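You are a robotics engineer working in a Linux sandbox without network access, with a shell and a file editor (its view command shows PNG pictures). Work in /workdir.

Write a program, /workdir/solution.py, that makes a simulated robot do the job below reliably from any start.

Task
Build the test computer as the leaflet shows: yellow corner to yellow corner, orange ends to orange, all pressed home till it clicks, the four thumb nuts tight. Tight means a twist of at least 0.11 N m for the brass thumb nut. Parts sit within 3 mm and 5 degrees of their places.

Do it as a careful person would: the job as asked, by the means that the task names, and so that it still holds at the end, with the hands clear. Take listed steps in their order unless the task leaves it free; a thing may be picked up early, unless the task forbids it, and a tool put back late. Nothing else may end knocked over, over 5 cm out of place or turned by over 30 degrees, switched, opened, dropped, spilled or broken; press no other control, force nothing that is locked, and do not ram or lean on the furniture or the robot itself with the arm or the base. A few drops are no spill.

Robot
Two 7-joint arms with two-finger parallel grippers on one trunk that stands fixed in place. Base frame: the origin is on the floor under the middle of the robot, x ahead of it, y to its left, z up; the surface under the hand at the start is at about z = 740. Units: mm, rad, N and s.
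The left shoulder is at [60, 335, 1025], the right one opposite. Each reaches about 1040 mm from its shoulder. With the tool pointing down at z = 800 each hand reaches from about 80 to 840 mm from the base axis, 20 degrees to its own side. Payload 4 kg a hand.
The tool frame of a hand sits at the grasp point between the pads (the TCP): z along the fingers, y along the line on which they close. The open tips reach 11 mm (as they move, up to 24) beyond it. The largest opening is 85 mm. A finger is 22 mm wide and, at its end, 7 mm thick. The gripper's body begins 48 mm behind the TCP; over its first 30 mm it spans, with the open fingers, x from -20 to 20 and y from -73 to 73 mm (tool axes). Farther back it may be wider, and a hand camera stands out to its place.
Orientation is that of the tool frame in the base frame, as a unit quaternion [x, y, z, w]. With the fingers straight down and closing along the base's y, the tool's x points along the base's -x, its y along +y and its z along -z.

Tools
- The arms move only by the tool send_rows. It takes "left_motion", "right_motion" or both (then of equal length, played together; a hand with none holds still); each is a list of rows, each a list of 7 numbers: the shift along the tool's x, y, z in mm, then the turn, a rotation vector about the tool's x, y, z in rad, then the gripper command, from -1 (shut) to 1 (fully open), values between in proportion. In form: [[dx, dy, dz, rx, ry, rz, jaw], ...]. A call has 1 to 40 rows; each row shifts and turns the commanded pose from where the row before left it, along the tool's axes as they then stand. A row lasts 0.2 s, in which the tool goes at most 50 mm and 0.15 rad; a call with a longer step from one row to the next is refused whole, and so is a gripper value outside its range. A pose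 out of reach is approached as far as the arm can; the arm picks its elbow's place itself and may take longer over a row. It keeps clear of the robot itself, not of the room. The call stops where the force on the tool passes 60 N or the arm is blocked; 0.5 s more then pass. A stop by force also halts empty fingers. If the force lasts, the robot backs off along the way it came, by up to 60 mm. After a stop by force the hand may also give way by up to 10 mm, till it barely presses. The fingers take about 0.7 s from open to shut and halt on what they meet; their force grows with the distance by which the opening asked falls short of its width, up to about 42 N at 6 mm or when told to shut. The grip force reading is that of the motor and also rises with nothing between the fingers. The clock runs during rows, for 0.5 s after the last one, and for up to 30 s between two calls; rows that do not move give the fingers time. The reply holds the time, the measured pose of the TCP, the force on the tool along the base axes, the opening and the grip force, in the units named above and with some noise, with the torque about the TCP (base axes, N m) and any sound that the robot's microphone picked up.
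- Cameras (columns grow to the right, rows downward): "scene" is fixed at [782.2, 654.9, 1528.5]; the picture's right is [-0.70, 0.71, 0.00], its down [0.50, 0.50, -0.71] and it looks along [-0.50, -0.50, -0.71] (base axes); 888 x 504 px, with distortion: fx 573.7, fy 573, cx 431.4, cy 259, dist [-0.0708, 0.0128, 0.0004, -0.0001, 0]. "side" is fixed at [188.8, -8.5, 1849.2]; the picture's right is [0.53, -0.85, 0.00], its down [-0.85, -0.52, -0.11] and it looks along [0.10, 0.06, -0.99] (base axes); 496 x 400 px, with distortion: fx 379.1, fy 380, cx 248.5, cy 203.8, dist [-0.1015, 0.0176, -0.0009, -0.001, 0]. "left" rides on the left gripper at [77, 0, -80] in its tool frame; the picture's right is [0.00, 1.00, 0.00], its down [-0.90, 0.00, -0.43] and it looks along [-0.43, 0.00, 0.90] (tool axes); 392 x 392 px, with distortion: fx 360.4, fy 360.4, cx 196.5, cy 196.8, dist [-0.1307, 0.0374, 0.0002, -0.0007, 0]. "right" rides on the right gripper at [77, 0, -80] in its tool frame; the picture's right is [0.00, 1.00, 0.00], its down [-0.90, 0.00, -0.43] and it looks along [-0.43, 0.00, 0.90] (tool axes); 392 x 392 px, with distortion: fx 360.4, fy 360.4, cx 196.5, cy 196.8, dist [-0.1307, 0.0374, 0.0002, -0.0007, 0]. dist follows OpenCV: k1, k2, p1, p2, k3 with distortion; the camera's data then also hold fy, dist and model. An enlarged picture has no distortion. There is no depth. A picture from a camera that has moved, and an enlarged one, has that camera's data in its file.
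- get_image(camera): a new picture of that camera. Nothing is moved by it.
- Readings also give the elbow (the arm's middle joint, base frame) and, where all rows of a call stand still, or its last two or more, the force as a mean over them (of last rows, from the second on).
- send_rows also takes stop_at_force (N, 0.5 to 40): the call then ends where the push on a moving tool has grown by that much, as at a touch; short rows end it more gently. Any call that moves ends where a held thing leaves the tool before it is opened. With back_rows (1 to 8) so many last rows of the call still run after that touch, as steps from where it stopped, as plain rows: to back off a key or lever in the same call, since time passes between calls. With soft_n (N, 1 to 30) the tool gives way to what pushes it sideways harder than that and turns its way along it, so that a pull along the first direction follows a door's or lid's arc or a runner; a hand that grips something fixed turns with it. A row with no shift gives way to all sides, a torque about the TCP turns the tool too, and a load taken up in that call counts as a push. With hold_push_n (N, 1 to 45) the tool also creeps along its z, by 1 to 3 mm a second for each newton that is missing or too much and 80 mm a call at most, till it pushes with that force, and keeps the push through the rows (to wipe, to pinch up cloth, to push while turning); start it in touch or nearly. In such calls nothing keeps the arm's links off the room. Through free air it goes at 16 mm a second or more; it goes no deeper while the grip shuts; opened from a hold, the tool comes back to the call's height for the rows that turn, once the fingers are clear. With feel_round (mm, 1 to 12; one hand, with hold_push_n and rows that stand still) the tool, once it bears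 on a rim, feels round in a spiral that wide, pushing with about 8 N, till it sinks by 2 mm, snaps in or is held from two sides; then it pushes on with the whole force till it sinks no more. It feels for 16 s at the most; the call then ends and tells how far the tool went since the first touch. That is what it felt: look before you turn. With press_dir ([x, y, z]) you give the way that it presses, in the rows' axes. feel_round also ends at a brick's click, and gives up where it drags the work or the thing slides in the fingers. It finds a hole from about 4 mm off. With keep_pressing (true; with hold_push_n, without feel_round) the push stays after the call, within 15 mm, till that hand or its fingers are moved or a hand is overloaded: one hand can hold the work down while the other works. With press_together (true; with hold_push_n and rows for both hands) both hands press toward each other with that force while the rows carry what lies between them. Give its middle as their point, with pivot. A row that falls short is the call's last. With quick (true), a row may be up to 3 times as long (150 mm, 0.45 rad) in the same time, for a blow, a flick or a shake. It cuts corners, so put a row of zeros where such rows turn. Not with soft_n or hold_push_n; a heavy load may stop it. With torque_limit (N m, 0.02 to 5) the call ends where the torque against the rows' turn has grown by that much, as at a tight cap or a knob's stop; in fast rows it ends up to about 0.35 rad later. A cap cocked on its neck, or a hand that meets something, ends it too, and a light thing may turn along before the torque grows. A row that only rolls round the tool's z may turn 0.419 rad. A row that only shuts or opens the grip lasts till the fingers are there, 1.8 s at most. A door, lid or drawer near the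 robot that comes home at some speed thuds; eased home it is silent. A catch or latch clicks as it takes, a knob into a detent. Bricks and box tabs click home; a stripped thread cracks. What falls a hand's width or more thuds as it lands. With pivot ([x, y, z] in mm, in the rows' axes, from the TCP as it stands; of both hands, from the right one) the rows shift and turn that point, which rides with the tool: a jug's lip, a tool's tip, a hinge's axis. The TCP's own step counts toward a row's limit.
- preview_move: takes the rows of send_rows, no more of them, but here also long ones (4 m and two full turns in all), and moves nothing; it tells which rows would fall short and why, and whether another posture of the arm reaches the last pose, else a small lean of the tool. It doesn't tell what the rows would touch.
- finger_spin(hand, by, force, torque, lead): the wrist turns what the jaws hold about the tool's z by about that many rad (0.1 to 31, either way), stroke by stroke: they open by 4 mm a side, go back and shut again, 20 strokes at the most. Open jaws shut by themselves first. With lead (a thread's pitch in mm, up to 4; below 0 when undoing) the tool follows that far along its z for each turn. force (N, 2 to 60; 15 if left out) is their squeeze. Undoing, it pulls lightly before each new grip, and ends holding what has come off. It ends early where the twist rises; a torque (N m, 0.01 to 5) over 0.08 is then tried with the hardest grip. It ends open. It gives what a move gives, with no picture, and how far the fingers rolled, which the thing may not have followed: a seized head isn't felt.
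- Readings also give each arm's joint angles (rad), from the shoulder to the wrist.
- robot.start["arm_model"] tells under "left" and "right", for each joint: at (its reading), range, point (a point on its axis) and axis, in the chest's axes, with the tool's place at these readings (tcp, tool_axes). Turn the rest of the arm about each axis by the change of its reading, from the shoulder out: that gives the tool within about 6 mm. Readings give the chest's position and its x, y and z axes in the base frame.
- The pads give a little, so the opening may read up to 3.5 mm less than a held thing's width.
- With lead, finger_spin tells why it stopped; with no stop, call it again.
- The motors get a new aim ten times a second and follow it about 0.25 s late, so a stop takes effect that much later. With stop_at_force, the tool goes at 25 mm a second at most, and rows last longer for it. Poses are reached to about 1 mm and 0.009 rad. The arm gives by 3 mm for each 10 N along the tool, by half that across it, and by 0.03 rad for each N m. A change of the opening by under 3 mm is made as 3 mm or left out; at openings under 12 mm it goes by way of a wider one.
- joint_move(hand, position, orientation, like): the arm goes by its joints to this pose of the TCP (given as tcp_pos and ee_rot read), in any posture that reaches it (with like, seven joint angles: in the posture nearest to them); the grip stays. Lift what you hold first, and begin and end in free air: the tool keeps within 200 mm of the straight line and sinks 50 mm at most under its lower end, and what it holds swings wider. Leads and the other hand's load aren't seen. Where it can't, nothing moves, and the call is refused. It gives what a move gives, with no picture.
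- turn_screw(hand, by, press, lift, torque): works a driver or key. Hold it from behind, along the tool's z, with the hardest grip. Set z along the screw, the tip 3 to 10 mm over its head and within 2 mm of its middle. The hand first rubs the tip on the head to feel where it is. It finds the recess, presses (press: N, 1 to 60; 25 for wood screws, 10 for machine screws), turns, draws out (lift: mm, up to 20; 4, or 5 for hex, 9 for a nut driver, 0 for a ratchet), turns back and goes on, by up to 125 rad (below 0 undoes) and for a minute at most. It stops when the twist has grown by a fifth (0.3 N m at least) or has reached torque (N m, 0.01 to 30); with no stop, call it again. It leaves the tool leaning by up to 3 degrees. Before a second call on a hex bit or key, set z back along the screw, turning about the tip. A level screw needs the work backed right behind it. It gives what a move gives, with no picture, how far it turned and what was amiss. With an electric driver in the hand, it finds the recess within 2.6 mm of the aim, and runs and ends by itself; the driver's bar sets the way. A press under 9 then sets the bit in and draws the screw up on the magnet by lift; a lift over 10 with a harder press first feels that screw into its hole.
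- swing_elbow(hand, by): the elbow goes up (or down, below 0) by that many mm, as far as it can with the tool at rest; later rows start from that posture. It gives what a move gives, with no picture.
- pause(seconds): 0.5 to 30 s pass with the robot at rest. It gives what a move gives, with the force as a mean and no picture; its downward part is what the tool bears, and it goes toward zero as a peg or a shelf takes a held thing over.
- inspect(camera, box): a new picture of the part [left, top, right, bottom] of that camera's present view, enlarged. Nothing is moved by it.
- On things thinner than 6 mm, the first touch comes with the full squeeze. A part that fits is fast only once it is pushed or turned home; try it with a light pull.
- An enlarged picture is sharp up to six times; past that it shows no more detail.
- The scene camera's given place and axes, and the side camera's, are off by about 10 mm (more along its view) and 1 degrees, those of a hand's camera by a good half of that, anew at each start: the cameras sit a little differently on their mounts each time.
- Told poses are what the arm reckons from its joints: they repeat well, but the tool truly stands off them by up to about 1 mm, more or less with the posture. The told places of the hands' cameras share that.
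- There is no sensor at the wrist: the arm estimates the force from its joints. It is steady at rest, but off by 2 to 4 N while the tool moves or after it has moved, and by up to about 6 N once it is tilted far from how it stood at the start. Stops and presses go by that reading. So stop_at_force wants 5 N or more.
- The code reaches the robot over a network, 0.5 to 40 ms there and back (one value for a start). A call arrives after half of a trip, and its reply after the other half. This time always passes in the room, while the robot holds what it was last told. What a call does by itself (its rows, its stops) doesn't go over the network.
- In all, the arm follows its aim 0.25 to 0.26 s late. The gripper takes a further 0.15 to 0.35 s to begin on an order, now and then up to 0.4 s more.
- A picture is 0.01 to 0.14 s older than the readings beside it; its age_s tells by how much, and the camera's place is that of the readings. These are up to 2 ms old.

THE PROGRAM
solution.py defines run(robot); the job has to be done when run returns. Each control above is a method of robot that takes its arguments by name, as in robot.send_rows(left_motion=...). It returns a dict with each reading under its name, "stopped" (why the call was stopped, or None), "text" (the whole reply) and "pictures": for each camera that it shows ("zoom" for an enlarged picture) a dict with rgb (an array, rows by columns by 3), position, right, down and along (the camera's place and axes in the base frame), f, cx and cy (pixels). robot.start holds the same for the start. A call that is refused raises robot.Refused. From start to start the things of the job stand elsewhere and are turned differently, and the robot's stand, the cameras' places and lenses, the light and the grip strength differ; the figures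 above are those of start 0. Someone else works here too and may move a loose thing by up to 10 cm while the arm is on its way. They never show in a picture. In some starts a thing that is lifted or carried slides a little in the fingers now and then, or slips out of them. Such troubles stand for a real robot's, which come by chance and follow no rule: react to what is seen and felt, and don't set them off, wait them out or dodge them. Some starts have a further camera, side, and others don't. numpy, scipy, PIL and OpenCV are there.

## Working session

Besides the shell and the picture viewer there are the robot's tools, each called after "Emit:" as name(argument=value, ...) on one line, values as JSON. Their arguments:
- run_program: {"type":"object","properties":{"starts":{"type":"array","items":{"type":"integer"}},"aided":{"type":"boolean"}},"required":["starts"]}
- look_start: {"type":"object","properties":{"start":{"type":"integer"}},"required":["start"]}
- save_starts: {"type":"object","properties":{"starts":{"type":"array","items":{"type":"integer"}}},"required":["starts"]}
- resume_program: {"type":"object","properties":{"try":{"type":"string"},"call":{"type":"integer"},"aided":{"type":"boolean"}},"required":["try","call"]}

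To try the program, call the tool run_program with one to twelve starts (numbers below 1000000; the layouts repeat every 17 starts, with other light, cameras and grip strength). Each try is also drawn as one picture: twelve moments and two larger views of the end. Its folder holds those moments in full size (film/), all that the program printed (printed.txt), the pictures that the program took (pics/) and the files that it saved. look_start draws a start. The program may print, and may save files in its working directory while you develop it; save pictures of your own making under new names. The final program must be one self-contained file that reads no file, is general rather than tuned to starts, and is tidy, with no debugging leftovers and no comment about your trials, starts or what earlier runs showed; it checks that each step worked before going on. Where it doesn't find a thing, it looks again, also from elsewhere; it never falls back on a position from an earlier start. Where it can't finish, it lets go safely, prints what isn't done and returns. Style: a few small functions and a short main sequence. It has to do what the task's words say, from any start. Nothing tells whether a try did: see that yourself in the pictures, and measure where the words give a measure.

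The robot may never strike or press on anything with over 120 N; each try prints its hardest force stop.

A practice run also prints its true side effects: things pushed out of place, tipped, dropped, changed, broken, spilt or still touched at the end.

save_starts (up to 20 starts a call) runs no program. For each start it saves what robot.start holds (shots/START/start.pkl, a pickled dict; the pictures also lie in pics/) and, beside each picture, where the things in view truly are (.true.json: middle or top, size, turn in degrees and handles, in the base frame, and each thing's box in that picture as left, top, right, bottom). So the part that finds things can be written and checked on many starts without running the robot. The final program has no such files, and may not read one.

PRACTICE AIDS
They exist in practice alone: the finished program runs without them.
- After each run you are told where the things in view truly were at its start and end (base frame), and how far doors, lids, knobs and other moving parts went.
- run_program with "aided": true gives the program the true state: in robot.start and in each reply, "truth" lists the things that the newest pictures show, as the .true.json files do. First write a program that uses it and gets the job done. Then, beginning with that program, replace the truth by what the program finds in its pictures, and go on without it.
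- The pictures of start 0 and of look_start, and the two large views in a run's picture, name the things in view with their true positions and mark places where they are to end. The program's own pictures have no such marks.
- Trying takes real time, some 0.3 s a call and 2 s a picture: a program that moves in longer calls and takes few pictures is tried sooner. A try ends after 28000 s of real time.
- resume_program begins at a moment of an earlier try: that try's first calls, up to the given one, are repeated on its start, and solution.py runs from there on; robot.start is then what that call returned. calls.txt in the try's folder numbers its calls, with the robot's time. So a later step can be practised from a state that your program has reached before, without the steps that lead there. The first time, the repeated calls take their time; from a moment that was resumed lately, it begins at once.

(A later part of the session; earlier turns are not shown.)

```bash
cd /workdir; wc -l w/src/*.py; cat w/src/a_geometry.py w/src/b_models.py
```

```text
  175 w/src/a_geometry.py
  175 w/src/b_models.py
  236 w/src/c_vision.py
  195 w/src/d_arm.py
  119 w/src/e_bench.py
  187 w/src/f_find.py
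  136 w/src/g_plan.py
  216 w/src/h_skills.py
   71 w/src/z_main.py
 1510 total
import collections
import contextlib
import functools
import itertools
import re

import cv2
import numpy as np
from scipy.spatial.transform import Rotation


class Trouble(Exception):
    """A step did not come out as it should."""


# ---------------------------------------------------------------- poses (4 x 4 matrices, mm)

def shift(x=0.0, y=0.0, z=0.0):
    T = np.eye(4)
    T[:3, 3] = x, y, z
    return T


def twist(v):
    """The pose with shift v[:3] and rotation vector v[3:]."""
    T = shift(*v[:3])
    T[:3, :3] = cv2.Rodrigues(np.array(v[3:6], float))[0]
    return T


def untwist(T):
    return np.r_[T[:3, 3], Rotation.from_matrix(T[:3, :3]).as_rotvec()]


def turn(axis, degrees):
    return twist(np.radians(degrees) * np.eye(6)[3 + "xyz".index(axis)])


def inv(T):
    back = np.eye(4)
    back[:3, :3] = T[:3, :3].T
    back[:3, 3] = -T[:3, 3] @ T[:3, :3]
    return back


def carry(T, points):
    return np.asarray(points, float) @ T[:3, :3].T + T[:3, 3]


def apart(A, B):
    """Distance (mm) and angle (degrees) between two poses."""
    v = untwist(inv(A) @ B)
    return np.linalg.norm(v[:3]), np.degrees(np.linalg.norm(v[3:]))


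def unit(v):
    return v / np.maximum(np.linalg.norm(v, axis=-1, keepdims=True), 1e-9)


def slant(T):
    """Degrees between a tool's or camera's z and straight down."""
    return np.degrees(np.arccos(np.clip(-T[2, 2], -1, 1)))


SAME, DOWN = np.eye(4), turn("y", 180)


# ---------------------------------------------------------------- solids made of boxes and upright rods

def box(x, y, z):
    """A box; each extent is a (from, to) pair, or a width centred on zero."""
    lo, hi = np.array([e if isinstance(e, tuple) else (-e / 2, e / 2) for e in (x, y, z)], float).T
    return np.r_[(lo + hi) / 2, np.abs(hi - lo) / 2, 0]


def block(x, y, dx, dy, z):
    return box((x - dx / 2, x + dx / 2), (y - dy / 2, y + dy / 2), z)


def rod(x, y, diameter, z):
    return np.r_[block(x, y, diameter, diameter, z)[:6], 1]


CORNERS = np.array(list(itertools.product((-1, 1), repeat=3)), float)


class Solid:
    """Pieces fill space and may be listed under their colour, where flat ones are only paint; marks only add edges."""

    def __init__(self, pieces=(), marks=(), spacing=1.0, **painted):
        self.pieces = np.array([piece for piece in itertools.chain(pieces, *painted.values()) if piece[3:6].all()])
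        self.drawn, self.spacing, self.painted = np.array([*self.pieces, *marks]), spacing, painted
        self.corners = (self.pieces[:, None, :3] + CORNERS * self.pieces[:, None, 3:6]).reshape(-1, 3)
        self.middle = (self.corners.min(0) + self.corners.max(0)) / 2
        self.radius = np.linalg.norm(self.corners - self.middle, axis=1).max()

    def edges(self):
        """Rows of piece number, place in the piece (-1..1), direction, and side for a rod's flank."""
        rows = []
        for k, piece in enumerate(self.drawn):
            half = piece[3:6]
            ends = [(-1, 1) if h else (1,) for h in half]
            if piece[6]:
                rim = np.pi * self.spread(np.pi * half[0])
                rows += [(k, np.cos(a), np.sin(a), z, -np.sin(a), np.cos(a), 0, 0) for z in ends[2] for a in rim]
                rows += [(k, 0, 0, z, 0, 0, 1, side) for side in (-1, 1) for z in self.spread(half[2])]
                continue
            for axis in range(3):
                places = itertools.product(*[self.spread(half[i]) if i == axis else ends[i] for i in range(3)])
                rows += [(k, *place, *np.eye(3)[axis], 0) for place in places]
        return np.array(rows)

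    def patches(self):
        """Points spread over the painted faces, as many for each colour, and the names of their colours."""
        chance, points = np.random.default_rng(0), []
        for pieces in map(np.array, self.painted.values()):
            areas = (pieces[:, [4, 5, 3]] * pieces[:, [5, 3, 4]]).ravel()
            for face in chance.choice(len(areas), 150, p=areas / areas.sum()):
                piece, place = pieces[face // 3], chance.uniform(-0.75, 0.75, 3)
                if piece[6] and face % 3 < 2:
                    place[:2] = unit(place[:2])
                else:
                    place[face % 3] = np.sign(place[face % 3])
                points.append(piece[:3] + piece[3:6] * place)
        return np.reshape(points, (-1, 3)), np.repeat(list(self.painted), 150)

    def paint(self, colour):
        return self.patches[0][self.patches[1] == colour]

    def spread(self, half):
        n = round(2 * half / self.spacing)
        return (np.arange(n) + 0.5) * 2 / max(n, 1) - 1

    def edge_points(self, rows, eye):
        """Where these edge rows lie as seen from the eye, or from each of several eyes."""
        piece = self.drawn[rows[:, 0].astype(int)]
        way = eye[..., None, :2] - piece[:, :2]
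        flank = np.arccos(np.minimum(1, piece[:, 3] / (np.linalg.norm(way, axis=-1) + 1e-6)))
        a = np.arctan2(way[..., 1], way[..., 0]) + rows[:, 7] * flank
        return piece[:, :3] + piece[:, 3:6] * (rows[:, 1:4] + np.stack([np.cos(a), np.sin(a), 0 * a], -1) * np.abs(rows[:, 7:]))

    def hides(self, points, eye, grow=-0.03):
        """Which points have a piece between them and the eye."""
        points, way = (np.moveaxis(a, -1, 0).astype(np.float32) for a in (points, eye - points + 1e-5))
        hidden = np.zeros(points.shape[1:], bool)
        for piece in self.pieces.astype(np.float32):
            start, half = [p - c for p, c in zip(points, piece)], piece[3:6] + np.float32(grow)
            spans = [(-s / w, h / np.abs(w)) for s, w, h in zip(start, way, half)]
            if piece[6]:
                a = way[0] ** 2 + way[1] ** 2
                square = half[0] ** 2 * a - (start[0] * way[1] - start[1] * way[0]) ** 2
                spans[:2] = [(-(start[0] * way[0] + start[1] * way[1]) / a, np.sign(square) * np.sqrt(np.abs(square)) / a)]
            enter = functools.reduce(np.maximum, [mid - reach for mid, reach in spans], 0)
            hidden |= enter < functools.reduce(np.minimum, [mid + reach for mid, reach in spans], 1)
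        return hidden

    def at(self, T):
        """The pieces as rows of middle, half sizes and axes, in the frame that T leads to."""
        return np.c_[carry(T, self.pieces[:, :3]), self.pieces[:, 3:6], np.tile(T[:3, :3].T.ravel(), (len(self.pieces), 1))]


def gaps(first, second, moves=np.zeros((1, 3))):
    """The least gap, up to 40 mm, between two sets of boxes, for each shift of the first set (separating axes)."""
    between = second[None, :, :3] - first[:, None, :3] - moves.mean(0)
    moves = moves - moves.mean(0)
    size = np.linalg.norm(first[:, 3:6], axis=1)[:, None] + np.linalg.norm(second[:, 3:6], axis=1)
    i, j = np.nonzero(np.linalg.norm(between, axis=2) - size < 40 + np.abs(moves).max())
    A, B = first[i, 6:].reshape(-1, 3, 3), second[j, 6:].reshape(-1, 3, 3)
    axes = unit(np.concatenate([A, B, np.cross(A[:, :, None], B[:, None] + 1e-5).reshape(-1, 9, 3)], axis=1))
    spans = np.abs(axes @ A.transpose(0, 2, 1)) @ first[i, 3:6, None] + np.abs(axes @ B.transpose(0, 2, 1)) @ second[j, 3:6, None]
    along, sway = axes @ between[i, j, :, None], np.abs(axes) @ np.abs(moves).max(0)[:, None]
    near = (np.abs(along) - spans - sway).max(axis=(1, 2), initial=-np.inf) <= (np.abs(along) - spans + sway).max(axis=1).min(initial=40)
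    return (np.abs(along[near] - axes[near] @ moves.T) - spans[near]).max(axis=1).min(axis=0, initial=40)


# ---------------------------------------------------------------- the gripper, in the tool's frame

def tip_reach(opening):
    return np.sqrt(57.49 ** 2 - (opening / 2 - 5.6) ** 2) - 33


@functools.cache
def fingers(narrow, wide):
    """The room that the fingers take between two openings."""
    near, far, pieces = tip_reach(wide), tip_reach(narrow), [box(40, 138, (-100, -58)), box(30, 60, (-70, -46))]
    for s in (-1, 1):
        inner, outer = s * narrow / 2, s * wide / 2
        pieces += [box(22, (inner, outer + s * 6.5), (near - 38, far - 3)), box(16, (inner, outer + s * 6.5), (far - 3, far)),
                   box(15, (inner, outer + s * 11), (near - 38, far - 6.5)), box(15, (inner, outer + s * 13.2), (near - 38, far - 9.5)),
                   *(box(width, (inner, s * (wide / 2 + 32 + max(37 - wide / 2, 0) * share)), (-70, far - back))
                     for width, back, share in ((30, 38, 0.15), (38, 54, 0.45), (38, 68, 0.75)))]
    return Solid(pieces)


WRIST = Solid([box(78, 80, (-150, -95)), box((-58, 0), 50, (-122, -82)),
               box((0, 102), 34, (-130, -81)), box(96, 110, (-310, -140)), box((0, 85), 92, (-170, -132))])
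SIGHT, SIGHT_PLACE = Solid([box(14, 18, (-130, -28))]), shift(z=20) @ turn("y", -37)
PALM = Solid([box(30, 60, (-70, -36))])
PAD_AXES = turn("x", 90)
OPEN_PADS = Solid([piece for s in (-1, 1) for piece in (
    box(22, (-26.5, 6), (s * 42.6, s * 44.1)), box(22, (-26.5, 6), (s * 44.1, s * 49.1)),
    box(12, (5.9, 11), (s * 42.6, s * 49.1)), *(rod(x, 6, 10, (s * 42.6, s * 49.1)) for x in (-6, 6)))], spacing=0.5)


# ---------------------------------------------------------------- the bench, in the frame of the seated board

TABLE, MAT, TABLE_EDGE = -38.2, -27.2, -200
STUDS = [(52, -96), (86, 96), (-86, 96), (-86, -68)]
POST = (81.1, -116.1)
PLATE = Solid([box((-107.6, 127.6), (-146.6, 122.6), (-21.6, -13.6)), rod(*POST, 10.6, (-13.6, 79.3)), rod(*POST, 3.7, (79.3, 87.5)),
               *(rod(*stud, 8.4, (-13.6, -1.6)) for stud in STUDS), *(rod(*stud, 3.8, (-1.6, 8.2)) for stud in STUDS)],
              [block(0, y, 121, 41, (-13.6, -13.6)) for y in (-60, 0, 60)], 1.5)
STUD = Solid([rod(0, 0, 3.8, (0, 8.2))], [rod(0, 0, 1.7, (10.4, 10.4))], 0.25)
HOLDERS = Solid([block(x, y, dx, dy, (MAT, MAT + height)) for x, y, dx, dy, height in (
    (-58.2, -207.1, 26, 26, 13.6), (-62.2, -289.1, 48, 48, 15), (-62.2, -372.1, 20, 20, 8.6), (-128.2, -207.1, 18, 36, 9),
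    (-128.2, -262.1, 19, 27.5, 10), (-128.2, -317.1, 18, 25.5, 10), (-128.2, -372.1, 20, 27.5, 13), (54.8, -227.1, 44, 44, 8),
    (54.8, -295.1, 95, 40.5, 12), (44.3, -353.1, 148, 20, 14), (44.3, -401.1, 148, 20, 14), (147.5, -274.2, 17, 96, 9.5),
    (59.8, 202.9, 152, 25, 14), (59.8, 332.9, 152, 25, 14), *((-100, y, 4, 4, 3) for y in (183, 236, 291, 347)))])
FLOORING = Solid([box((TABLE_EDGE, 700), 2000, (-100, TABLE)), box((-160, 176), (-428, 397), (TABLE, MAT))])
KIT = Solid(PLATE.pieces[1:], PLATE.drawn[len(PLATE.pieces):], 4, pink=HOLDERS.pieces, teal=FLOORING.pieces[1:], pale=PLATE.pieces[:1])
FURNITURE = Solid([box((-140, 300), (-730, -488), (TABLE, 30)), box((-170, 330), (425, 750), (TABLE, 50)),
                   box((-200, 900), (-900, -735), (TABLE, 900)), box((-600, -208), 2000, (-100, -10))])
LEAFLET = Solid([box((0, 297), 420, (-1, 0))], [], 3)
LEAFLET_STAND, LEAFLET_STRIP = (Solid([box((0, 330), width, (-100, 4))]) for width in (432, 720))
UNSEEN = Solid([box((200, 1200), 3000, (700, 900))])
TRUNK = Solid([rod(60, 335, 110, (700, 1080)), rod(60, -335, 110, (700, 1080)), rod(0, 0, 90, (700, 1700))])


# ---------------------------------------------------------------- the parts, each upright with the end that goes in at z = 0

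class Grip:
    """A bearing of the tool to a pair of faces, in the part's frame, with the width between them and how little it is liked."""

    def __init__(self, solid, pose, width, face, cost=0):
        self.solid, self.pose, self.width, self.face, self.cost = solid, pose, width, face, cost

    def shifts(self):
        """The shifts along the faces that give the pads a fair hold, and what each costs."""
        points, area = self.face
        (x, _, z), tip = carry(inv(self.pose), points).T, tip_reach(self.width)
        depths = z.min() - tip + np.linspace(2, min(np.ptp(z) + 8, 32), 24)
        moves = np.array(list(itertools.product(np.linspace(-1, 1, 13) * (x.max() + 7), [0], depths)))
        outward = np.hypot(np.maximum(np.abs(x - moves[:, :1]) - 6, 0), np.maximum(z - moves[:, 2:] - tip + 5, 0))
        hold = np.clip((4.3 - outward) / 2.3, 1e-6, 1)
        costs = 40 / (area * hold.mean(1)) + np.hypot(hold @ x, hold @ z) / hold.sum(1) / 8
        gripper = np.vstack([solid.at(self.pose) for solid in (fingers(self.width + 1, self.width + 10), PALM, WRIST)])
        own = self.solid.at(SAME)[self.solid.pieces[:, 6] == 0]
        fair = (area * hold.mean(1) > 14) & (gaps(gripper, own, moves @ self.pose[:3, :3].T) > 0.4)
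        return moves[fair], costs[fair]


def grips(solid, piece, across, cost=0):
    """Grips all round a piece of the solid that close across z or across a bearing in degrees."""
    base = shift(*piece[:3]) @ (turn("x", 90) if across == "z" else turn("z", across - 90)) @ DOWN
    half = piece[3:6] * (0, 1, 1) if piece[6] else np.abs(piece[3:6] @ base[:3, :3])
    grid = np.array(list(itertools.product(np.linspace(-0.93, 0.93, 14), [0], np.linspace(-0.93, 0.93, 14))))
    face = carry(base, grid * half), np.maximum(2 * half[::2], 4).prod()
    return [Grip(solid, base @ turn("y", lean) @ turn("z", flip), round(2 * half[1], 1), face, cost) for lean in range(0, 360, 10) for flip in (0, 180)]


def presses(z, opening=0, step=30):
    """Tool poses with the fingertips on a part's top, each with its opening."""
    return [(shift(z=z + tip_reach(opening)) @ turn("z", bearing) @ DOWN, opening) for bearing in range(0, 360, step)]


class Part:
    """Seat is its place on the board, travel how far it slides in, home where its holder keeps it; with presses it clicks in."""

    def __init__(self, name, solid, holds, seat, travel, home=None, turns=(0, 180), presses=()):
        self.name, self.solid, self.travel, self.turns, self.presses = name, solid, travel, turns, presses
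        self.seat, self.home = shift(*seat), home and shift(*home)
        self.pose, self.last, self.seated, self.large = None, None, False, solid.radius > 50
        self.grips = [grip for hold in holds for grip in grips(solid, *hold)]

    def lose(self):
        self.last, self.pose = self.last if self.pose is None else self.pose, None


ROUND = range(0, 360, 30)
BOARD = Solid(
    [block(-35.5, -92.6, 114.5, 23.4, (0, 32.5)), block(-34.2, -68.1, 84.5, 16.1, (0, 20.3)),
     block(-22, -5, 50.1, 50.1, (0, 3)), block(-84, 20, 9.6, 17.1, (0, 9.6)), block(47, -25, 8.7, 17.1, (0, 6.6)),
     block(40, -62, 6.4, 25, (0, 5.9)), block(47, 15, 18.1, 16.1, (0, 4)), block(72, -14.5, 7.8, 89.2, (0, 11)),
     block(83, 66, 7.7, 15.1, (0, 6.6)), block(-16, 97, 52.2, 10.2, (0, 12.5)), block(-27, -51.5, 78, 8, (0, 5)),
     *(rod(x, -5, 11.1, (0, 8)) for x in (-62, 18)), *(rod(47, y, 8.5, (0, 4)) for y in (1, 29)),
     *(block(-7, y, 144, 6.7, (0, 7)) for y in (54, 63.5, 73, 82.5)), *(rod(x, -42, 6, (0, 7)) for x in range(-62, 9, 10))],
    [block(-22, -5, 36.2, 36.2, (3.1, 3.1)), block(-22, -5, 16, 12, (3.1, 3.1)), *(rod(*stud, 4.6, (0, 0)) for stud in STUDS)], 1.2,
    green=[box(190, 210, (-1.6, 0))])
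NUT = Solid([], [rod(0, 0, 4.4, (14, 14))], 0.4, gold=[rod(0, 0, 15, (4, 14)), rod(0, 0, 9.5, (0, 4))])
PROCESSOR = Solid([], [], 0.6, gold=[block(-12.5, 12.5, 5, 5, (5, 5))], green=[box(40, 40, (0, 1.3))], pale=[box(31.7, 31.7, (1.3, 5))])
FRAME = Solid([box(56.8, 56.8, (0, 6.8))], [box(34.7, 34.7, (6.8, 6.8))], 0.8,
              red=[piece for s in (-23, 23) for z in (0, 6.8) for piece in (block(s, 0, 10, 56, (z, z)), block(0, s, 56, 10, (z, z)))])
HEAT_SINK = Solid([rod(0, y, 3.4, (0, 4)) for y in (-14, 14)], [], 0.8,
                  blue=[box(26, 36, (4, 7)), *(block(x, 0, 1.6, 36, (7, 18)) for x in np.linspace(-12.2, 12.2, 7))])
WIRELESS = Solid([], [], 0.5, gold=[box(1.0, 19.6, (0, 5.9))], pale=[box(8.3, 29.7, (5.9, 33.4))])
SECURITY = Solid([box(3, 11.6, (0, 6.5))], [], 0.4, red=[box(5.6, 15.4, (6.5, 27.7))])
BEEPER = Solid([], [rod(0, 0, 2.6, (23.7, 23.7))], 0.4, black=[rod(0, 0, 11.8, (14, 23.5)), box(5.1, 11, (6.1, 14)), box(2.5, 10, (0, 6.1))])
BOOT_STICK = Solid([], [], 0.5, gold=[box(7.5, 16.4, (9.4, 46.7))], pale=[box(4.4, 12, (0, 9.4))])
MEMORY = Solid([], [], 1.0, orange=[box((-66.5, -50), 6, (6, 35))], pale=[box((-50, 66.3), 6, (6, 35))], gold=[box(129, 1.3, (0, 6))])
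COOLER = Solid(
    [box(84, 40.2, (37.5, 107.9)), box(92, 13.4, (15, 17)), *(rod(x, y, 5.9, (20, 109.6)) for x in (-28, 28) for y in (-12, 12)),
     *(piece for x in (-40, 40) for piece in (rod(x, 0, 4.2, (0.5, 15)), rod(x, 0, 8.6, (17, 23))))], [], 1.2,
    orange=[box(34, 34, (5.9, 14))],
    black=[box(88, (20, 48.7), (29, 32)), *(piece for s in (-1, 1) for piece in (block(s * 42.8, 34.3, 2.4, 28.8, (32, 68)), block(s * 38.6, 47.5, 10.8, 2.4, (32, 68))))])
FAN = Solid([box(79.6, 25, (0, 79.6))], [], 1.0, orange=[box(32.2, 20, (79.6, 81.4))])
CARD = Solid([box((-1.6, 18.4), (-88.6, -87.6), (1.5, 77.2)), box((-1.6, 18.4), (-109.2, -87.6), (76.2, 77.2))], [rod(9.1, -101.6, 5.7, (77.2, 77.2))], 1.2,
             gold=[box(1.6, 80, (0, 8))], blue=[box(1.6, (-88.6, 60.5), (8, 66.5))], black=[box((0.8, 16.3), (-71.1, 51.1), (14.9, 65))])


def kit_parts():
    """The parts in the leaflet's order, each with the pieces by which it may be held and the ways across them."""
    def nut(x, y, z):
        holds = [(rod(0, 0, 16, (4, 14)), a) for a in range(0, 180, 15)] + [(box(6.6, 6.6, (0, 14)), "z")]
        return Part("thumb nut", NUT, holds, (x, y, z), 9, turns=ROUND)

    def memory(y, home):
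        holds = [(box(110, 6, (20, 35)), 90), *((block(x, 0, 30, 1.3, (0, 35)), "z") for x in (-45, 0, 45))]
        return Part("memory module", MEMORY, holds, (-5, y, 1.5), 6, (44.8, home, MAT), (0,), presses(35))

    def module(name, solid, seat, travel, home):
        plug, body = sorted(solid.pieces, key=lambda piece: piece[2])
        top = body[2] + body[5]
        upper = box(*2 * body[3:5], (top - 18, top))
        return Part(name, solid, [(upper, 0), (upper, 90, 1), (box(*2 * plug[3:5], (0, top)), "z", 1)], seat, travel, home, presses=presses(top))

    fins, rim = box(84, 40.2, (74, 107.9)), box(79.6, 25, (56, 79.6))
    return [
        Part("mainboard", BOARD, [(block(-20, -92.6, 30, 23.4, (19, 32.5)), 90)], (0, 0, 0), 10, (59.8, 267.9, -11.6), (0,)),
        *(nut(*stud, 0) for stud in STUDS[:3]),
        Part("processor", PROCESSOR, [(piece, a, cost) for piece, cost in zip(PROCESSOR.pieces, (4, 0)) for a in (0, 90)],
             (-22, -5, 3), 3, (-58.2, -207.1, -13.6), (0,)),
        Part("socket frame", FRAME, [(FRAME.pieces[0], a) for a in (0, 90)], (-22, -5, 0.5), 5, (-62.2, -289.1, -17.2),
             (0, 90, 180, 270), presses(6.8, 39, 90)),
        Part("chipset heat sink", HEAT_SINK, [(box(26, 36, (4, 18)), a, cost) for a, cost in ((0, 0), (90, 0.5), ("z", 2))],
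             (47, 15, 0), 4, (-62.2, -372.1, -22.6), presses=presses(18)),
        module("wireless module", WIRELESS, (40, -62, 0.3), 6, (-128.2, -207.1, -23.2)),
        module("security module", SECURITY, (47, -25, 0.5), 6, (-128.2, -262.1, -23.2)),
        Part("beeper module", BEEPER, [(BEEPER.pieces[0], a) for a in range(0, 180, 15)] + [(box(2.5, 10, (0, 23.5)), "z", 1)]
             + [(BEEPER.pieces[1], a, 2) for a in (0, 90)], (83, 66, 0.5), 6, (-128.2, -317.1, -23.2), presses=presses(23.5)),
        module("boot stick", BOOT_STICK, (-84, 20, 0.5), 9, (-128.2, -372.1, -23.2)),
        memory(63.5, -353.1), memory(82.5, -401.1),
        Part("tower cooler", COOLER, [(fins, 90), (fins, 0)], (-22, -5, 2.4), 6, (54.8, -227.1, -25.2), (0,), presses(108)),
        Part("cooler fan", FAN, [(rim, 0), (rim, 90)], (-22, 28.3, 33.8), 37, (54.8, -295.1, MAT), presses=presses(81.4)),
        Part("video card", CARD, [(box((-0.8, 16.3), (-65, 35), (45, 65)), 0), *((block(0, y, 1.6, 24, (0, 66.5)), "z") for y in (-28, 28)),
                                  *((block(10, y, 12, 30, (14.9, 65)), "z") for y in (-55, 35))],
             (72, -14.5, 2), 9, (147.5, -274.2, MAT), (0,), presses(66.5)),
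        nut(*POST, 79.3)]
```

```bash
cd /workdir; cat w/src/c_vision.py w/src/d_arm.py
```

```text
# ---------------------------------------------------------------- pictures

# Ranges of hue, saturation and brightness against the picture as a whole.
COLOURS = {"red": ((-14, 9), (0.58, 1), (0.15, 9)), "orange": ((8, 32), (0.45, 1), (0.15, 9)), "gold": ((32, 66), (0.3, 1), (0.15, 9)),
           "green": ((100, 180), (0.25, 1), (0.1, 9)), "blue": ((208, 250), (0.5, 1), (0.05, 9)), "teal": ((170, 230), (0.13, 0.5), (0.35, 9)),
           "pink": ((-35, 14), (0.2, 0.6), (0.4, 9)), "black": ((-60, 300), (0, 0.4), (0, 0.45)), "pale": ((-60, 300), (0, 0.17), (0.4, 9)),
           "grey": ((-60, 300), (0, 0.17), (0, 9))}


def cast(rgb):
    """A camera's colour cast, from the greyer half of a picture."""
    tints = (rgb / (rgb.mean(axis=2, keepdims=True) + 1e-3))[(rgb.min(axis=2) > 20) & (rgb.max(axis=2) < 250)]
    spread = np.ptp(tints, axis=1)
    return np.median(tints[spread <= np.median(spread)], axis=0)


class View:
    """An enlarged picture with the true pose of its camera."""

    def __init__(self, picture, pose, white, screens=()):
        self.rgb, self.pose, self.screens, self.masks = (picture["rgb"] / white).astype(np.float32), pose, list(screens), {}
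        self.f, self.centre = picture["f"], np.array([picture["cx"], picture["cy"]]) - 0.5
        self.size = np.array(self.rgb.shape[1::-1])
        self.smooth = cv2.GaussianBlur(self.rgb, (0, 0), 0.9)
        self.slopes = [cv2.Sobel(self.smooth, -1, *d, scale=1 / 8) for d in ((1, 0), (0, 1))]

    def mask(self, colour):
        if not self.masks:
            hue, saturation, value = cv2.split(cv2.cvtColor(self.smooth, cv2.COLOR_RGB2HSV))
            channels = (hue + 60) % 360 - 60, saturation, value / np.percentile(value, 70)
            self.masks = {name: np.all([(low <= c) & (c <= high) for c, (low, high) in zip(channels, ranges)], axis=0) for name, ranges in COLOURS.items()}
        return self.masks[colour]

    def project(self, points):
        c = carry(inv(self.pose), points)
        return self.centre + self.f * c[..., :2] / np.maximum(c[..., 2:], 1.0)

    def inside(self, pixels, rim=3):
        return np.all((pixels > rim) & (pixels < self.size - 1 - rim), axis=-1)

    def on_level(self, pixels, z):
        """Where the rays through these pixels meet the height z."""
        flat = (np.asarray(pixels) - self.centre) / self.f
        ray = np.concatenate([flat, flat[..., :1] * 0 + 1], axis=-1) @ self.pose[:3, :3].T
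        return self.pose[:3, 3] + ray * (z - self.pose[2, 3]) / ray[..., 2:]

    def shows(self, points, grow=0.15):
        """Which points are in the picture and not behind one of the known things."""
        shown = self.inside(self.project(points))
        for solid, T in self.screens:
            back = inv(T)
            shown[shown] = ~solid.hides(carry(back, points[shown]), carry(back, self.pose[:3, 3]), grow)
        return shown

    def visible_edges(self, solid, T):
        eye = carry(inv(T), self.pose[:3, 3])
        points = solid.edge_points(solid.edges, eye)
        shown = self.shows(carry(T, points))
        shown[shown] = ~solid.hides(points[shown], eye)
        return solid.edges[shown]

    def trace(self, solid, T, rows):
        """The points of these edge rows, their pixels and their normals in the picture."""
        points = carry(T, solid.edge_points(rows, carry(inv(T), self.pose[:3, 3])))
        pixels = self.project(points)
        along = unit(self.project(points + 0.1 * rows[:, 4:7] @ T[:3, :3].T) - pixels)
        return points, pixels, along[:, ::-1] * (1, -1)

    def contrast(self, pixels, normals):
        """The slope of colour across the given normals, less that along the edges."""
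        gx, gy = (sample(s, pixels) for s in self.slopes)
        nx, ny = normals[..., :1], normals[..., 1:]
        across, along = (np.sqrt(((gx * a + gy * b) ** 2).sum(-1)) for a, b in ((nx, ny), (ny, -nx)))
        return np.maximum(across - along, 0)

    def nearest_edges(self, pixels, normals, reach):
        """Per pixel, how far along its normal the likeliest edge lies, and how distinct that is."""
        steps = np.arange(-int(reach) - 2, int(reach) + 3, dtype=np.float32)
        c = self.contrast(pixels[:, None] + steps[:, None] * normals[:, None], normals[:, None])
        before, here, after = c[:, :-2], c[:, 1:-1], c[:, 2:]
        distinct = here / (here + FAINT) * ((here >= before) & (here > after))
        best = (distinct * np.exp(-(steps[1:-1] / reach) ** 2)).argmax(1)
        before, here, after, distinct = (a[np.arange(len(c)), best] for a in (before, here, after, distinct))
        return steps[1:-1][best] + np.clip((after - before) / (4 * here - 2 * before - 2 * after + 1e-6), -1, 1), distinct


FAINT = 4.0


def sample(image, pixels):
    grid = np.asarray(pixels, np.float32).reshape(len(pixels), -1, 2)
    return cv2.remap(image, grid, None, cv2.INTER_LINEAR).reshape(*pixels.shape[:-1], *image.shape[2:])


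def fit(solid, T, views, reach, loose=(20, 20, 20, 30, 30, 30), slack=0.02, rounds=12, axes=SAME):
    """Pull the pose T until the solid's edges lie on those in the views; give it with the share of edges met.

    Edges are first sought within reach mm. The pose may leave T by about loose (mm and degrees, along the
    given axes), and each camera may be about slack mm beside its place.
    """
    first, offsets = T @ shift(*solid.middle), np.zeros((len(views), 2))
    root = np.kron(np.eye(2), axes[:3, :3].T @ T[:3, :3]) / np.r_[loose[:3], np.radians(loose[3:])][:, None]
    stiff = np.eye(6 + offsets.size) / slack ** 2
    stiff[:6, :6] = root.T @ root
    met = np.zeros(2)
    for count, left in enumerate(np.linspace(1, 0, rounds)):
        if count % 4 == 0:
            edges = [view.visible_edges(solid, T) for view in views]
        centre = T @ shift(*solid.middle)
        H, g = stiff, -stiff @ np.r_[untwist(inv(first) @ centre), offsets.ravel()]
        met = np.zeros(2)
        for k, view in enumerate(views):
            if len(edges[k]) < 5:
                continue
            points, pixels, normals = view.trace(solid, T, edges[k])
            ray = carry(inv(view.pose), points)
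            scale = view.f / ray[:, 2].mean()
            window = 1.5 * max(reach * scale / 1.5, 1) ** left
            miss, distinct = view.nearest_edges(pixels + offsets[k] * scale, normals, window)
            pull = np.c_[normals, -(normals * ray[:, :2]).sum(1) / ray[:, 2]] * view.f / ray[:, 2:]
            pull = pull @ view.pose[:3, :3].T @ T[:3, :3]
            J = np.zeros((len(points), len(g)))
            J[:, :6] = np.c_[pull, np.cross(carry(inv(centre), points), pull)]
            J[:, 6 + 2 * k:8 + 2 * k] = normals * scale
            weight = distinct ** 2 / (1 + (2 * miss / window) ** 2) / (window ** 2 * 4)
            H, g = H + J.T @ (J * weight[:, None]), g + J.T @ (weight * miss)
            met += (distinct * np.exp(-(miss / max(1.5, 0.15 * scale)) ** 2)).sum(), len(points)
        step = np.linalg.solve(H, g)
        T, offsets = centre @ twist(step) @ shift(*-solid.middle), offsets + step[6:].reshape(-1, 2)
    return T, met[0] / max(met[1], 30)


def colouring(solid, T, views, cue=None):
    """A factor of about 1 or less for how well the solid's colours show in the views; the cue must be in sight."""
    points, names = solid.patches
    counts = {name: np.array([3.0 * (name != cue), 3]) for name in solid.painted}
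    for view in views:
        shown = view.shows(carry(T, points)) & ~solid.hides(points, carry(inv(T), view.pose[:3, 3]))
        x, y = view.project(carry(T, points[shown])).round().astype(int).T
        for name, count in counts.items():
            met = view.mask(name)[y, x][names[shown] == name]
            count += met.sum(), len(met)
    shares = {name: met / seen for name, (met, seen) in counts.items()}
    return (0.35 + 0.8 * np.mean(list(shares.values()))) * min(0.3 + 2 * shares.get(cue, 1), 1)


def evidence(view, colours, size):
    """Maps, at size pixels a cell, of what speaks for an edge in each of eight directions and for each colour."""
    kernel, maps = np.ones((int(size) // 2 * 2 + 1,) * 2, np.uint8), []
    for a in np.arange(8) * np.pi / 8:
        across, along = (np.linalg.norm(view.slopes[0] * np.cos(b) + view.slopes[1] * np.sin(b), axis=2) for b in (a, a + np.pi / 2))
        strength = np.maximum(across - 1.5 * along, 0).astype(np.float32)
        spread = cv2.GaussianBlur(cv2.dilate(strength / (strength + 2 * FAINT), kernel), (0, 0), size / 2.5)
        maps.append(spread - 0.6 * cv2.blur(spread, (int(5 * size),) * 2) - 0.1)
    for mask in map(view.mask, colours):
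        reward = min(-np.log(mask.mean() + 1e-3) / 3, 1)
        maps.append(PAINT * (cv2.blur(mask.astype(np.float32), kernel.shape) * (reward + 0.5) - 0.5))
    return np.array([cv2.resize(100 * m, None, fx=1 / size, fy=1 / size, interpolation=cv2.INTER_AREA) for m in maps], np.int8)


PAINT = 0.7


def match_table(view, solid, poses, size, span):
    """For each pose, the evidence for it when it is shifted by up to span cells in the picture."""
    pad, few = 2 * span + 1, len(poses) > 99
    maps = np.pad(evidence(view, solid.painted, size), ((0, 0), (pad, pad), (pad, pad)))
    windows = np.lib.stride_tricks.sliding_window_view(maps, (pad, pad), axis=(1, 2))
    rows = solid.edges[np.random.default_rng(0).permutation(len(solid.edges))[:240 if few else 2000]]
    patches = solid.patches[0][::4 if few else 1]
    paints = 8 + np.arange(len(solid.patches[0]))[::4 if few else 1] // 150
    table = []
    for batch in np.array_split(poses, len(poses) // 200 + 1):
        R, t = batch[:, :3, :3], batch[:, None, :3, 3]
        eyes = (view.pose[:3, 3] - t) @ R
        points = np.concatenate([solid.edge_points(rows, eyes[:, 0]), np.tile(patches, (len(batch), 1, 1))], axis=1)
        shown = ~solid.hides(points, eyes)
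        points = points @ R.transpose(0, 2, 1) + t
        shown[shown] = view.shows(points[shown])
        pixels = view.project(points)
        along = view.project(points[:, :len(rows)] + 0.1 * rows[:, 4:7] @ R.transpose(0, 2, 1)) - pixels[:, :len(rows)]
        kinds = np.c_[np.round(np.arctan2(along[..., 0], -along[..., 1]) * 8 / np.pi).astype(int) % 8, np.tile(paints, (len(batch), 1))]
        x, y = np.moveaxis(((pixels + 0.5) / size).astype(int) + span + 1, -1, 0)
        table += [windows[kinds[i, k], y[i, k], x[i, k]].sum(0, np.float32) for i, k in enumerate(shown)]
    return np.array(table)


def search(solid, poses, views, reach, cell, best=1, axes=SAME):
    """The poses, shifted by up to reach (mm along each of the axes), that match the views best."""
    poses = np.array(poses)
    moves = np.array(list(itertools.product(*[cell * np.arange(-(r // cell), r // cell + 1) for r in reach]))) @ axes[:3, :3].T
    middle, scores = np.mean([carry(T, solid.middle) for T in poses], axis=0), 0
    for view in views:
        size = cell * view.f / carry(inv(view.pose), middle)[2]
        cells = np.round((view.project(middle + moves) - view.project(middle)) / size).astype(int)
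        span = np.abs(cells).max()
        scores += match_table(view, solid, poses, size, span)[:, cells[:, 1] + span, cells[:, 0] + span]
    return [shift(*moves[scores[i].argmax()]) @ poses[i] for i in np.argsort(-scores.max(1))[:best]]


@functools.cache
def attitudes(rolls):
    """Turns that point z everywhere, each rolled about z through so many degrees."""
    tilts = np.degrees(np.arccos(np.linspace(1, -1, 170)))
    return np.array([turn("z", 137.5 * k) @ turn("y", tilt) @ turn("z", roll) for k, tilt in enumerate(tilts) for roll in range(0, rolls, 15)])


WOBBLES = np.array([twist((0, 0, 0, *v)) for v in itertools.product(np.radians(np.arange(-24, 25, 8)), repeat=3)])


def recognise(part, views, clue):
    """The pose, however it is turned, in which the part lies with the clue's colour on the clue's ray; with its score."""
    def unlike(T, others, degrees):
        return all(apart(T, other @ turn("z", angle))[1] > degrees for other in others for angle in part.turns)

    solid, fits, tried, turns = part.solid, [], [], attitudes(360 // len(part.turns))
    cell, anchor = solid.radius / 9, solid.paint(clue.colour).mean(0)
    heights = -((solid.corners - anchor) @ turns[:, 2, :3].T).min(0)
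    poses = np.array([shift(*clue.spot + clue.rise * height) @ R for R, height in zip(turns, heights)]) @ shift(*-anchor)
    for reach, step, distinct in [(6 + 4 * cell, cell, 22)] + [(3 * cell, cell / 2, 7)] * 6:
        guesses = []
        for T in search(solid, poses, views, (reach, reach, min(reach, 12 + step)), step, 60):
            if len(guesses) < 8 and unlike(T, guesses, distinct):
                guesses.append(T)
        for T in guesses:
            T, score = fit(solid, T, views, 1.5 * step, slack=0.6)
            fits.append((T, score * colouring(solid, T, views, clue.colour)))
        fits.sort(key=lambda found: -found[1])
        fresh = [T for T, _ in fits if unlike(T, tried, 14)]
        if not fresh or tried and not 0.2 < fits[0][1] < 0.6:
            break
        tried.append(fresh[0])
        poses = fresh[0] @ shift(*solid.middle) @ WOBBLES @ shift(*-solid.middle)
    return fits[0]


# ---------------------------------------------------------------- one arm with its gripper and camera

class Linkage:
    """The kinematics of one arm, in the base frame."""

    def __init__(self, start, side):
        model, chest = start["arm_model"][side], np.array(start["chest position"])
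        self.zero, self.limits = np.array(model["at"]), np.array(model["range"])
        self.points, self.axes = np.array(model["point"]) + chest, unit(np.array(model["axis"]))
        self.tool = shift(*(chest + model["tcp"]))
        self.tool[:3, :3] = np.array(model["tool_axes"]).T
        self.shoulder = self.points[1]

    def forward(self, q):
        """The tool's pose, and a point and the direction of each joint's axis."""
        turns = Rotation.from_rotvec(self.axes * (q - self.zero)[:, None]).as_matrix()
        R, t, points, axes = np.eye(3), np.zeros(3), np.zeros((7, 3)), np.zeros((7, 3))
        for i in range(7):
            points[i], axes[i] = R @ self.points[i] + t, R @ self.axes[i]
            R = R @ turns[i]
            t = points[i] - R @ self.points[i]
        T = shift(*t)
        T[:3, :3] = R
        return T @ self.tool, points, axes

    def solve(self, T):
        """Joint angles with the elbow up that reach T well inside their ranges, or None."""
        wrist = carry(T, (0, 0, -310)) - self.shoulder
        length = np.linalg.norm(wrist)
        if not 255 < length < 722:
            return None
        bend = np.arccos((length ** 2 - 421 ** 2 - 314 ** 2) / (2 * 421 * 314))
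        lean = np.arccos(wrist[2] / length) - np.arcsin(314 * np.sin(bend) / length)
        q = np.array([np.arctan2(wrist[1], wrist[0]) * self.axes[0, 2], lean, 0, bend, 0, np.pi - lean - bend, 0])
        for _ in range(25):
            now, points, axes = self.forward(q)
            error = np.r_[(T[:3, 3] - now[:3, 3]) / 300, untwist(T @ inv(now))[3:]]
            if np.abs(error).max() < 1e-3:
                q = (q + np.pi) % (2 * np.pi) - np.pi
                if q[5] < 0:
                    q[4:] = (q[4:] * (1, -1, 1) + (2 * np.pi, np.pi, 2 * np.pi)) % (2 * np.pi) - np.pi
                room = np.minimum(q - self.limits[:, 0], self.limits[:, 1] - q)
                return q if np.all(room > (0.3, 0.2, 0, 0.04, 0.3, 0.1, 0.25)) and q[5] > 0.3 else None
            J = np.delete(np.c_[np.cross(axes, now[:3, 3] - points) / 300, axes], 2, axis=0)
            step = np.linalg.solve(J @ J.T + 1e-3 * np.eye(6), J @ error)
            q += np.insert(step / max(1, np.abs(step).max()), 2, 0)
        return None

    def limbs(self, q):
        """The upper arm and the forearm as boxes."""
        _, points, axes = self.forward(q)
        rows = []
        for A, B, hinge in ((points[1], points[3], axes[1]), (points[3], points[5], axes[3])):
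            along = unit(B - A)
            across = unit(np.cross(along, hinge))
            rows.append(np.r_[(A + B) / 2, 48, 68, np.linalg.norm(B - A) / 2 + 45, across, np.cross(along, across), along])
        return np.array(rows)

    def raised(self, T, height):
        """The pose that much higher, drawn in as far as the arm's length asks."""
        wrist = carry(T, (0, 0, -310)) + (0, 0, height) - self.shoulder
        excess = np.linalg.norm(wrist[:2]) - np.sqrt(max(715 ** 2 - wrist[2] ** 2, 0))
        return shift(*-unit(wrist[:2]) * np.clip(excess, 0, height), height) @ T

    def sweep(self, A, qa, B, qb):
        """Tool poses with their joint angles from A to B, along a straight line in joint angles."""
        fine = [self.forward(qa + (qb - qa) * s)[0] for s in np.linspace(0, 1, 9)]
        n = int(max(max(d / 45, a / 7.8) for d, a in map(apart, fine, fine[1:])) * 8) + 1
        first, last = untwist(inv(fine[0]) @ A), untwist(inv(fine[-1]) @ B)
        return [(self.forward(qa + (qb - qa) * s)[0] @ twist(first + (last - first) * s), qa + (qb - qa) * s) for s in np.linspace(0, 1, n + 1)[1:]]


MOUNT = shift(77, 0, -80) @ turn("y", -25.45) @ turn("z", 90)


def bare(narrow, wide):
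    """The solids of an empty gripper, with their poses in the tool's frame."""
    return [(fingers(narrow, wide), SAME), (WRIST, SAME)]


class Link:
    """The robot with its latest readings."""

    def __init__(self, robot):
        self.robot, self.readings, self.clicks = robot, robot.start, 0

    def act(self, control, **arguments):
        try:
            self.readings = getattr(self.robot, control)(**arguments)
        except self.robot.Refused as refusal:
            raise Trouble(f"{control} was refused: {refusal}")
        self.clicks += len(re.findall("snap|click", str(self.readings.get("heard"))))
        return self.readings


class Hand:
    def __init__(self, link, side):
        self.link, self.side = link, side
        self.arm = Linkage(link.readings, side)
        self.lens = link.readings["pictures"][side]
        self.mount, self.white, self.opening = MOUNT, cast(self.lens["rgb"]), 85.0
        self.part = self.move = self.held = None

    def read(self, name):
        return np.array(self.link.readings[f"{self.side}_{name}"], float)

    def tool(self):
        T = shift(*self.read("tcp_pos"))
        T[:3, :3] = Rotation.from_quat(self.read("ee_rot")).as_matrix()
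        return T

    def send(self, steps, **options):
        rows = [[*map(float, step), self.opening / 42.5 - 1] for step in steps]
        reply = self.link.act("send_rows", **{f"{self.side}_motion": rows}, **options)
        if self.part and self.read("width") < 1.5:
            part, self.part = self.part, None
            part.last = self.tool() @ self.held
            raise Trouble(f"the {part.name} has left the fingers")
        return reply

    def follow(self, poses, stride=48, rest=1, **options):
        """Move through the poses; gives the last reply."""
        poses, steps = [self.tool(), *poses], []
        for A, B in zip(poses, poses[1:]):
            v = untwist(inv(A) @ B)
            n = int(np.ceil(max(np.linalg.norm(v[:3]) / stride, np.linalg.norm(v[3:]) / 0.145) - 1e-4))
            steps += [np.r_[v[:3] / n @ twist(v * i / n)[:3, :3], v[3:] / n] for i in range(n)]
        steps += [np.zeros(6)] * max(rest, not steps)
        for i in range(0, len(steps), 40):
            reply = self.send(steps[i:i + 40], **options)
            if reply["stopped"]:
                break
        return reply

    def settle(self, T):
        """Go to T in a straight line and take out what is left of the error."""
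        for _ in range(3):
            self.follow([T], stride=12)
            distance, angle = apart(self.tool(), T)
            if distance < 0.35 and angle < 0.3:
                break

    def feel(self, T, force, stride=1.2):
        """Creep toward T till the push has grown by force; tells whether it did."""
        return bool(self.follow([T], stride, rest=0, stop_at_force=force)["stopped"])

    def resting_place(self):
        return self.arm.forward(np.array([-0.4, 0.05, 0, 1.65, 0, 1.44, np.clip(self.read("joint angles")[6], -2.5, 2.5)]))[0]

    def cross(self, poses):
        """Follow a long way in stages, raising the elbow wherever it has sunk."""
        for stage in np.array_split(poses, len(poses) // 22 + 1) if poses else ():
            if len(poses) > 6 and abs(self.read("joint angles")[2]) > 0.5:
                self.link.act("swing_elbow", hand=self.side, by=300)
            stopped = self.follow(stage)["stopped"]
            if stopped:
                self.follow([], rest=4)
                raise Trouble(f"the {self.side} arm was stopped: {stopped}")

    def load(self, with_part=True):
        """The solids that ride with the tool, with their poses in its frame."""
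        width = round(float(self.read("width")))
        return bare(width, width) + ([(self.part.solid, self.held)] if self.part and with_part else [])

    def boxes(self):
        return np.vstack([self.arm.limbs(self.read("joint angles")), *(solid.at(self.tool() @ T) for solid, T in self.load())])

    def set_jaws(self, opening):
        if opening != self.opening:
            self.opening = float(opening)
            self.send([np.zeros(6)])

    def look(self, point, radius, screens=()):
        """An enlarged picture of a ball round the point."""
        ray = carry(inv(self.tool() @ self.mount), point)
        flat, (k1, k2) = ray[:2] / ray[2], self.lens["dist"][:2]
        square = min(flat @ flat, 1.0)
        centre = self.lens["f"] * flat * (1 + k1 * square + k2 * square ** 2) + (self.lens["cx"], self.lens["cy"])
        size = np.array(self.lens["rgb"].shape[1::-1])
        half = np.clip(self.lens["f"] * radius / ray[2], 32, size.min() / 2)
        centre = np.clip(centre, half, size - half)
        window = [int(round(v)) for v in (*(centre - half), *(centre + half))]
        picture = self.link.robot.inspect(camera=self.side, box=window)["pictures"]["zoom"]
        T = shift(*self.read("tcp_pos"))
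        T[:3, :3] = Rotation.from_matrix(np.c_[picture["right"], picture["down"], picture["along"]] @ MOUNT[:3, :3].T).as_matrix()
        view = View(picture, T @ self.mount, self.white, screens)
        view.tool = T
        return view


def viewpoint(point, distance, bearing, slant):
    """The tool pose from which the camera sees the point, looking toward bearing at slant degrees from plumb."""
    return shift(*point) @ turn("z", bearing) @ turn("y", -slant) @ DOWN @ turn("z", 90) @ shift(z=-distance) @ inv(MOUNT)
```

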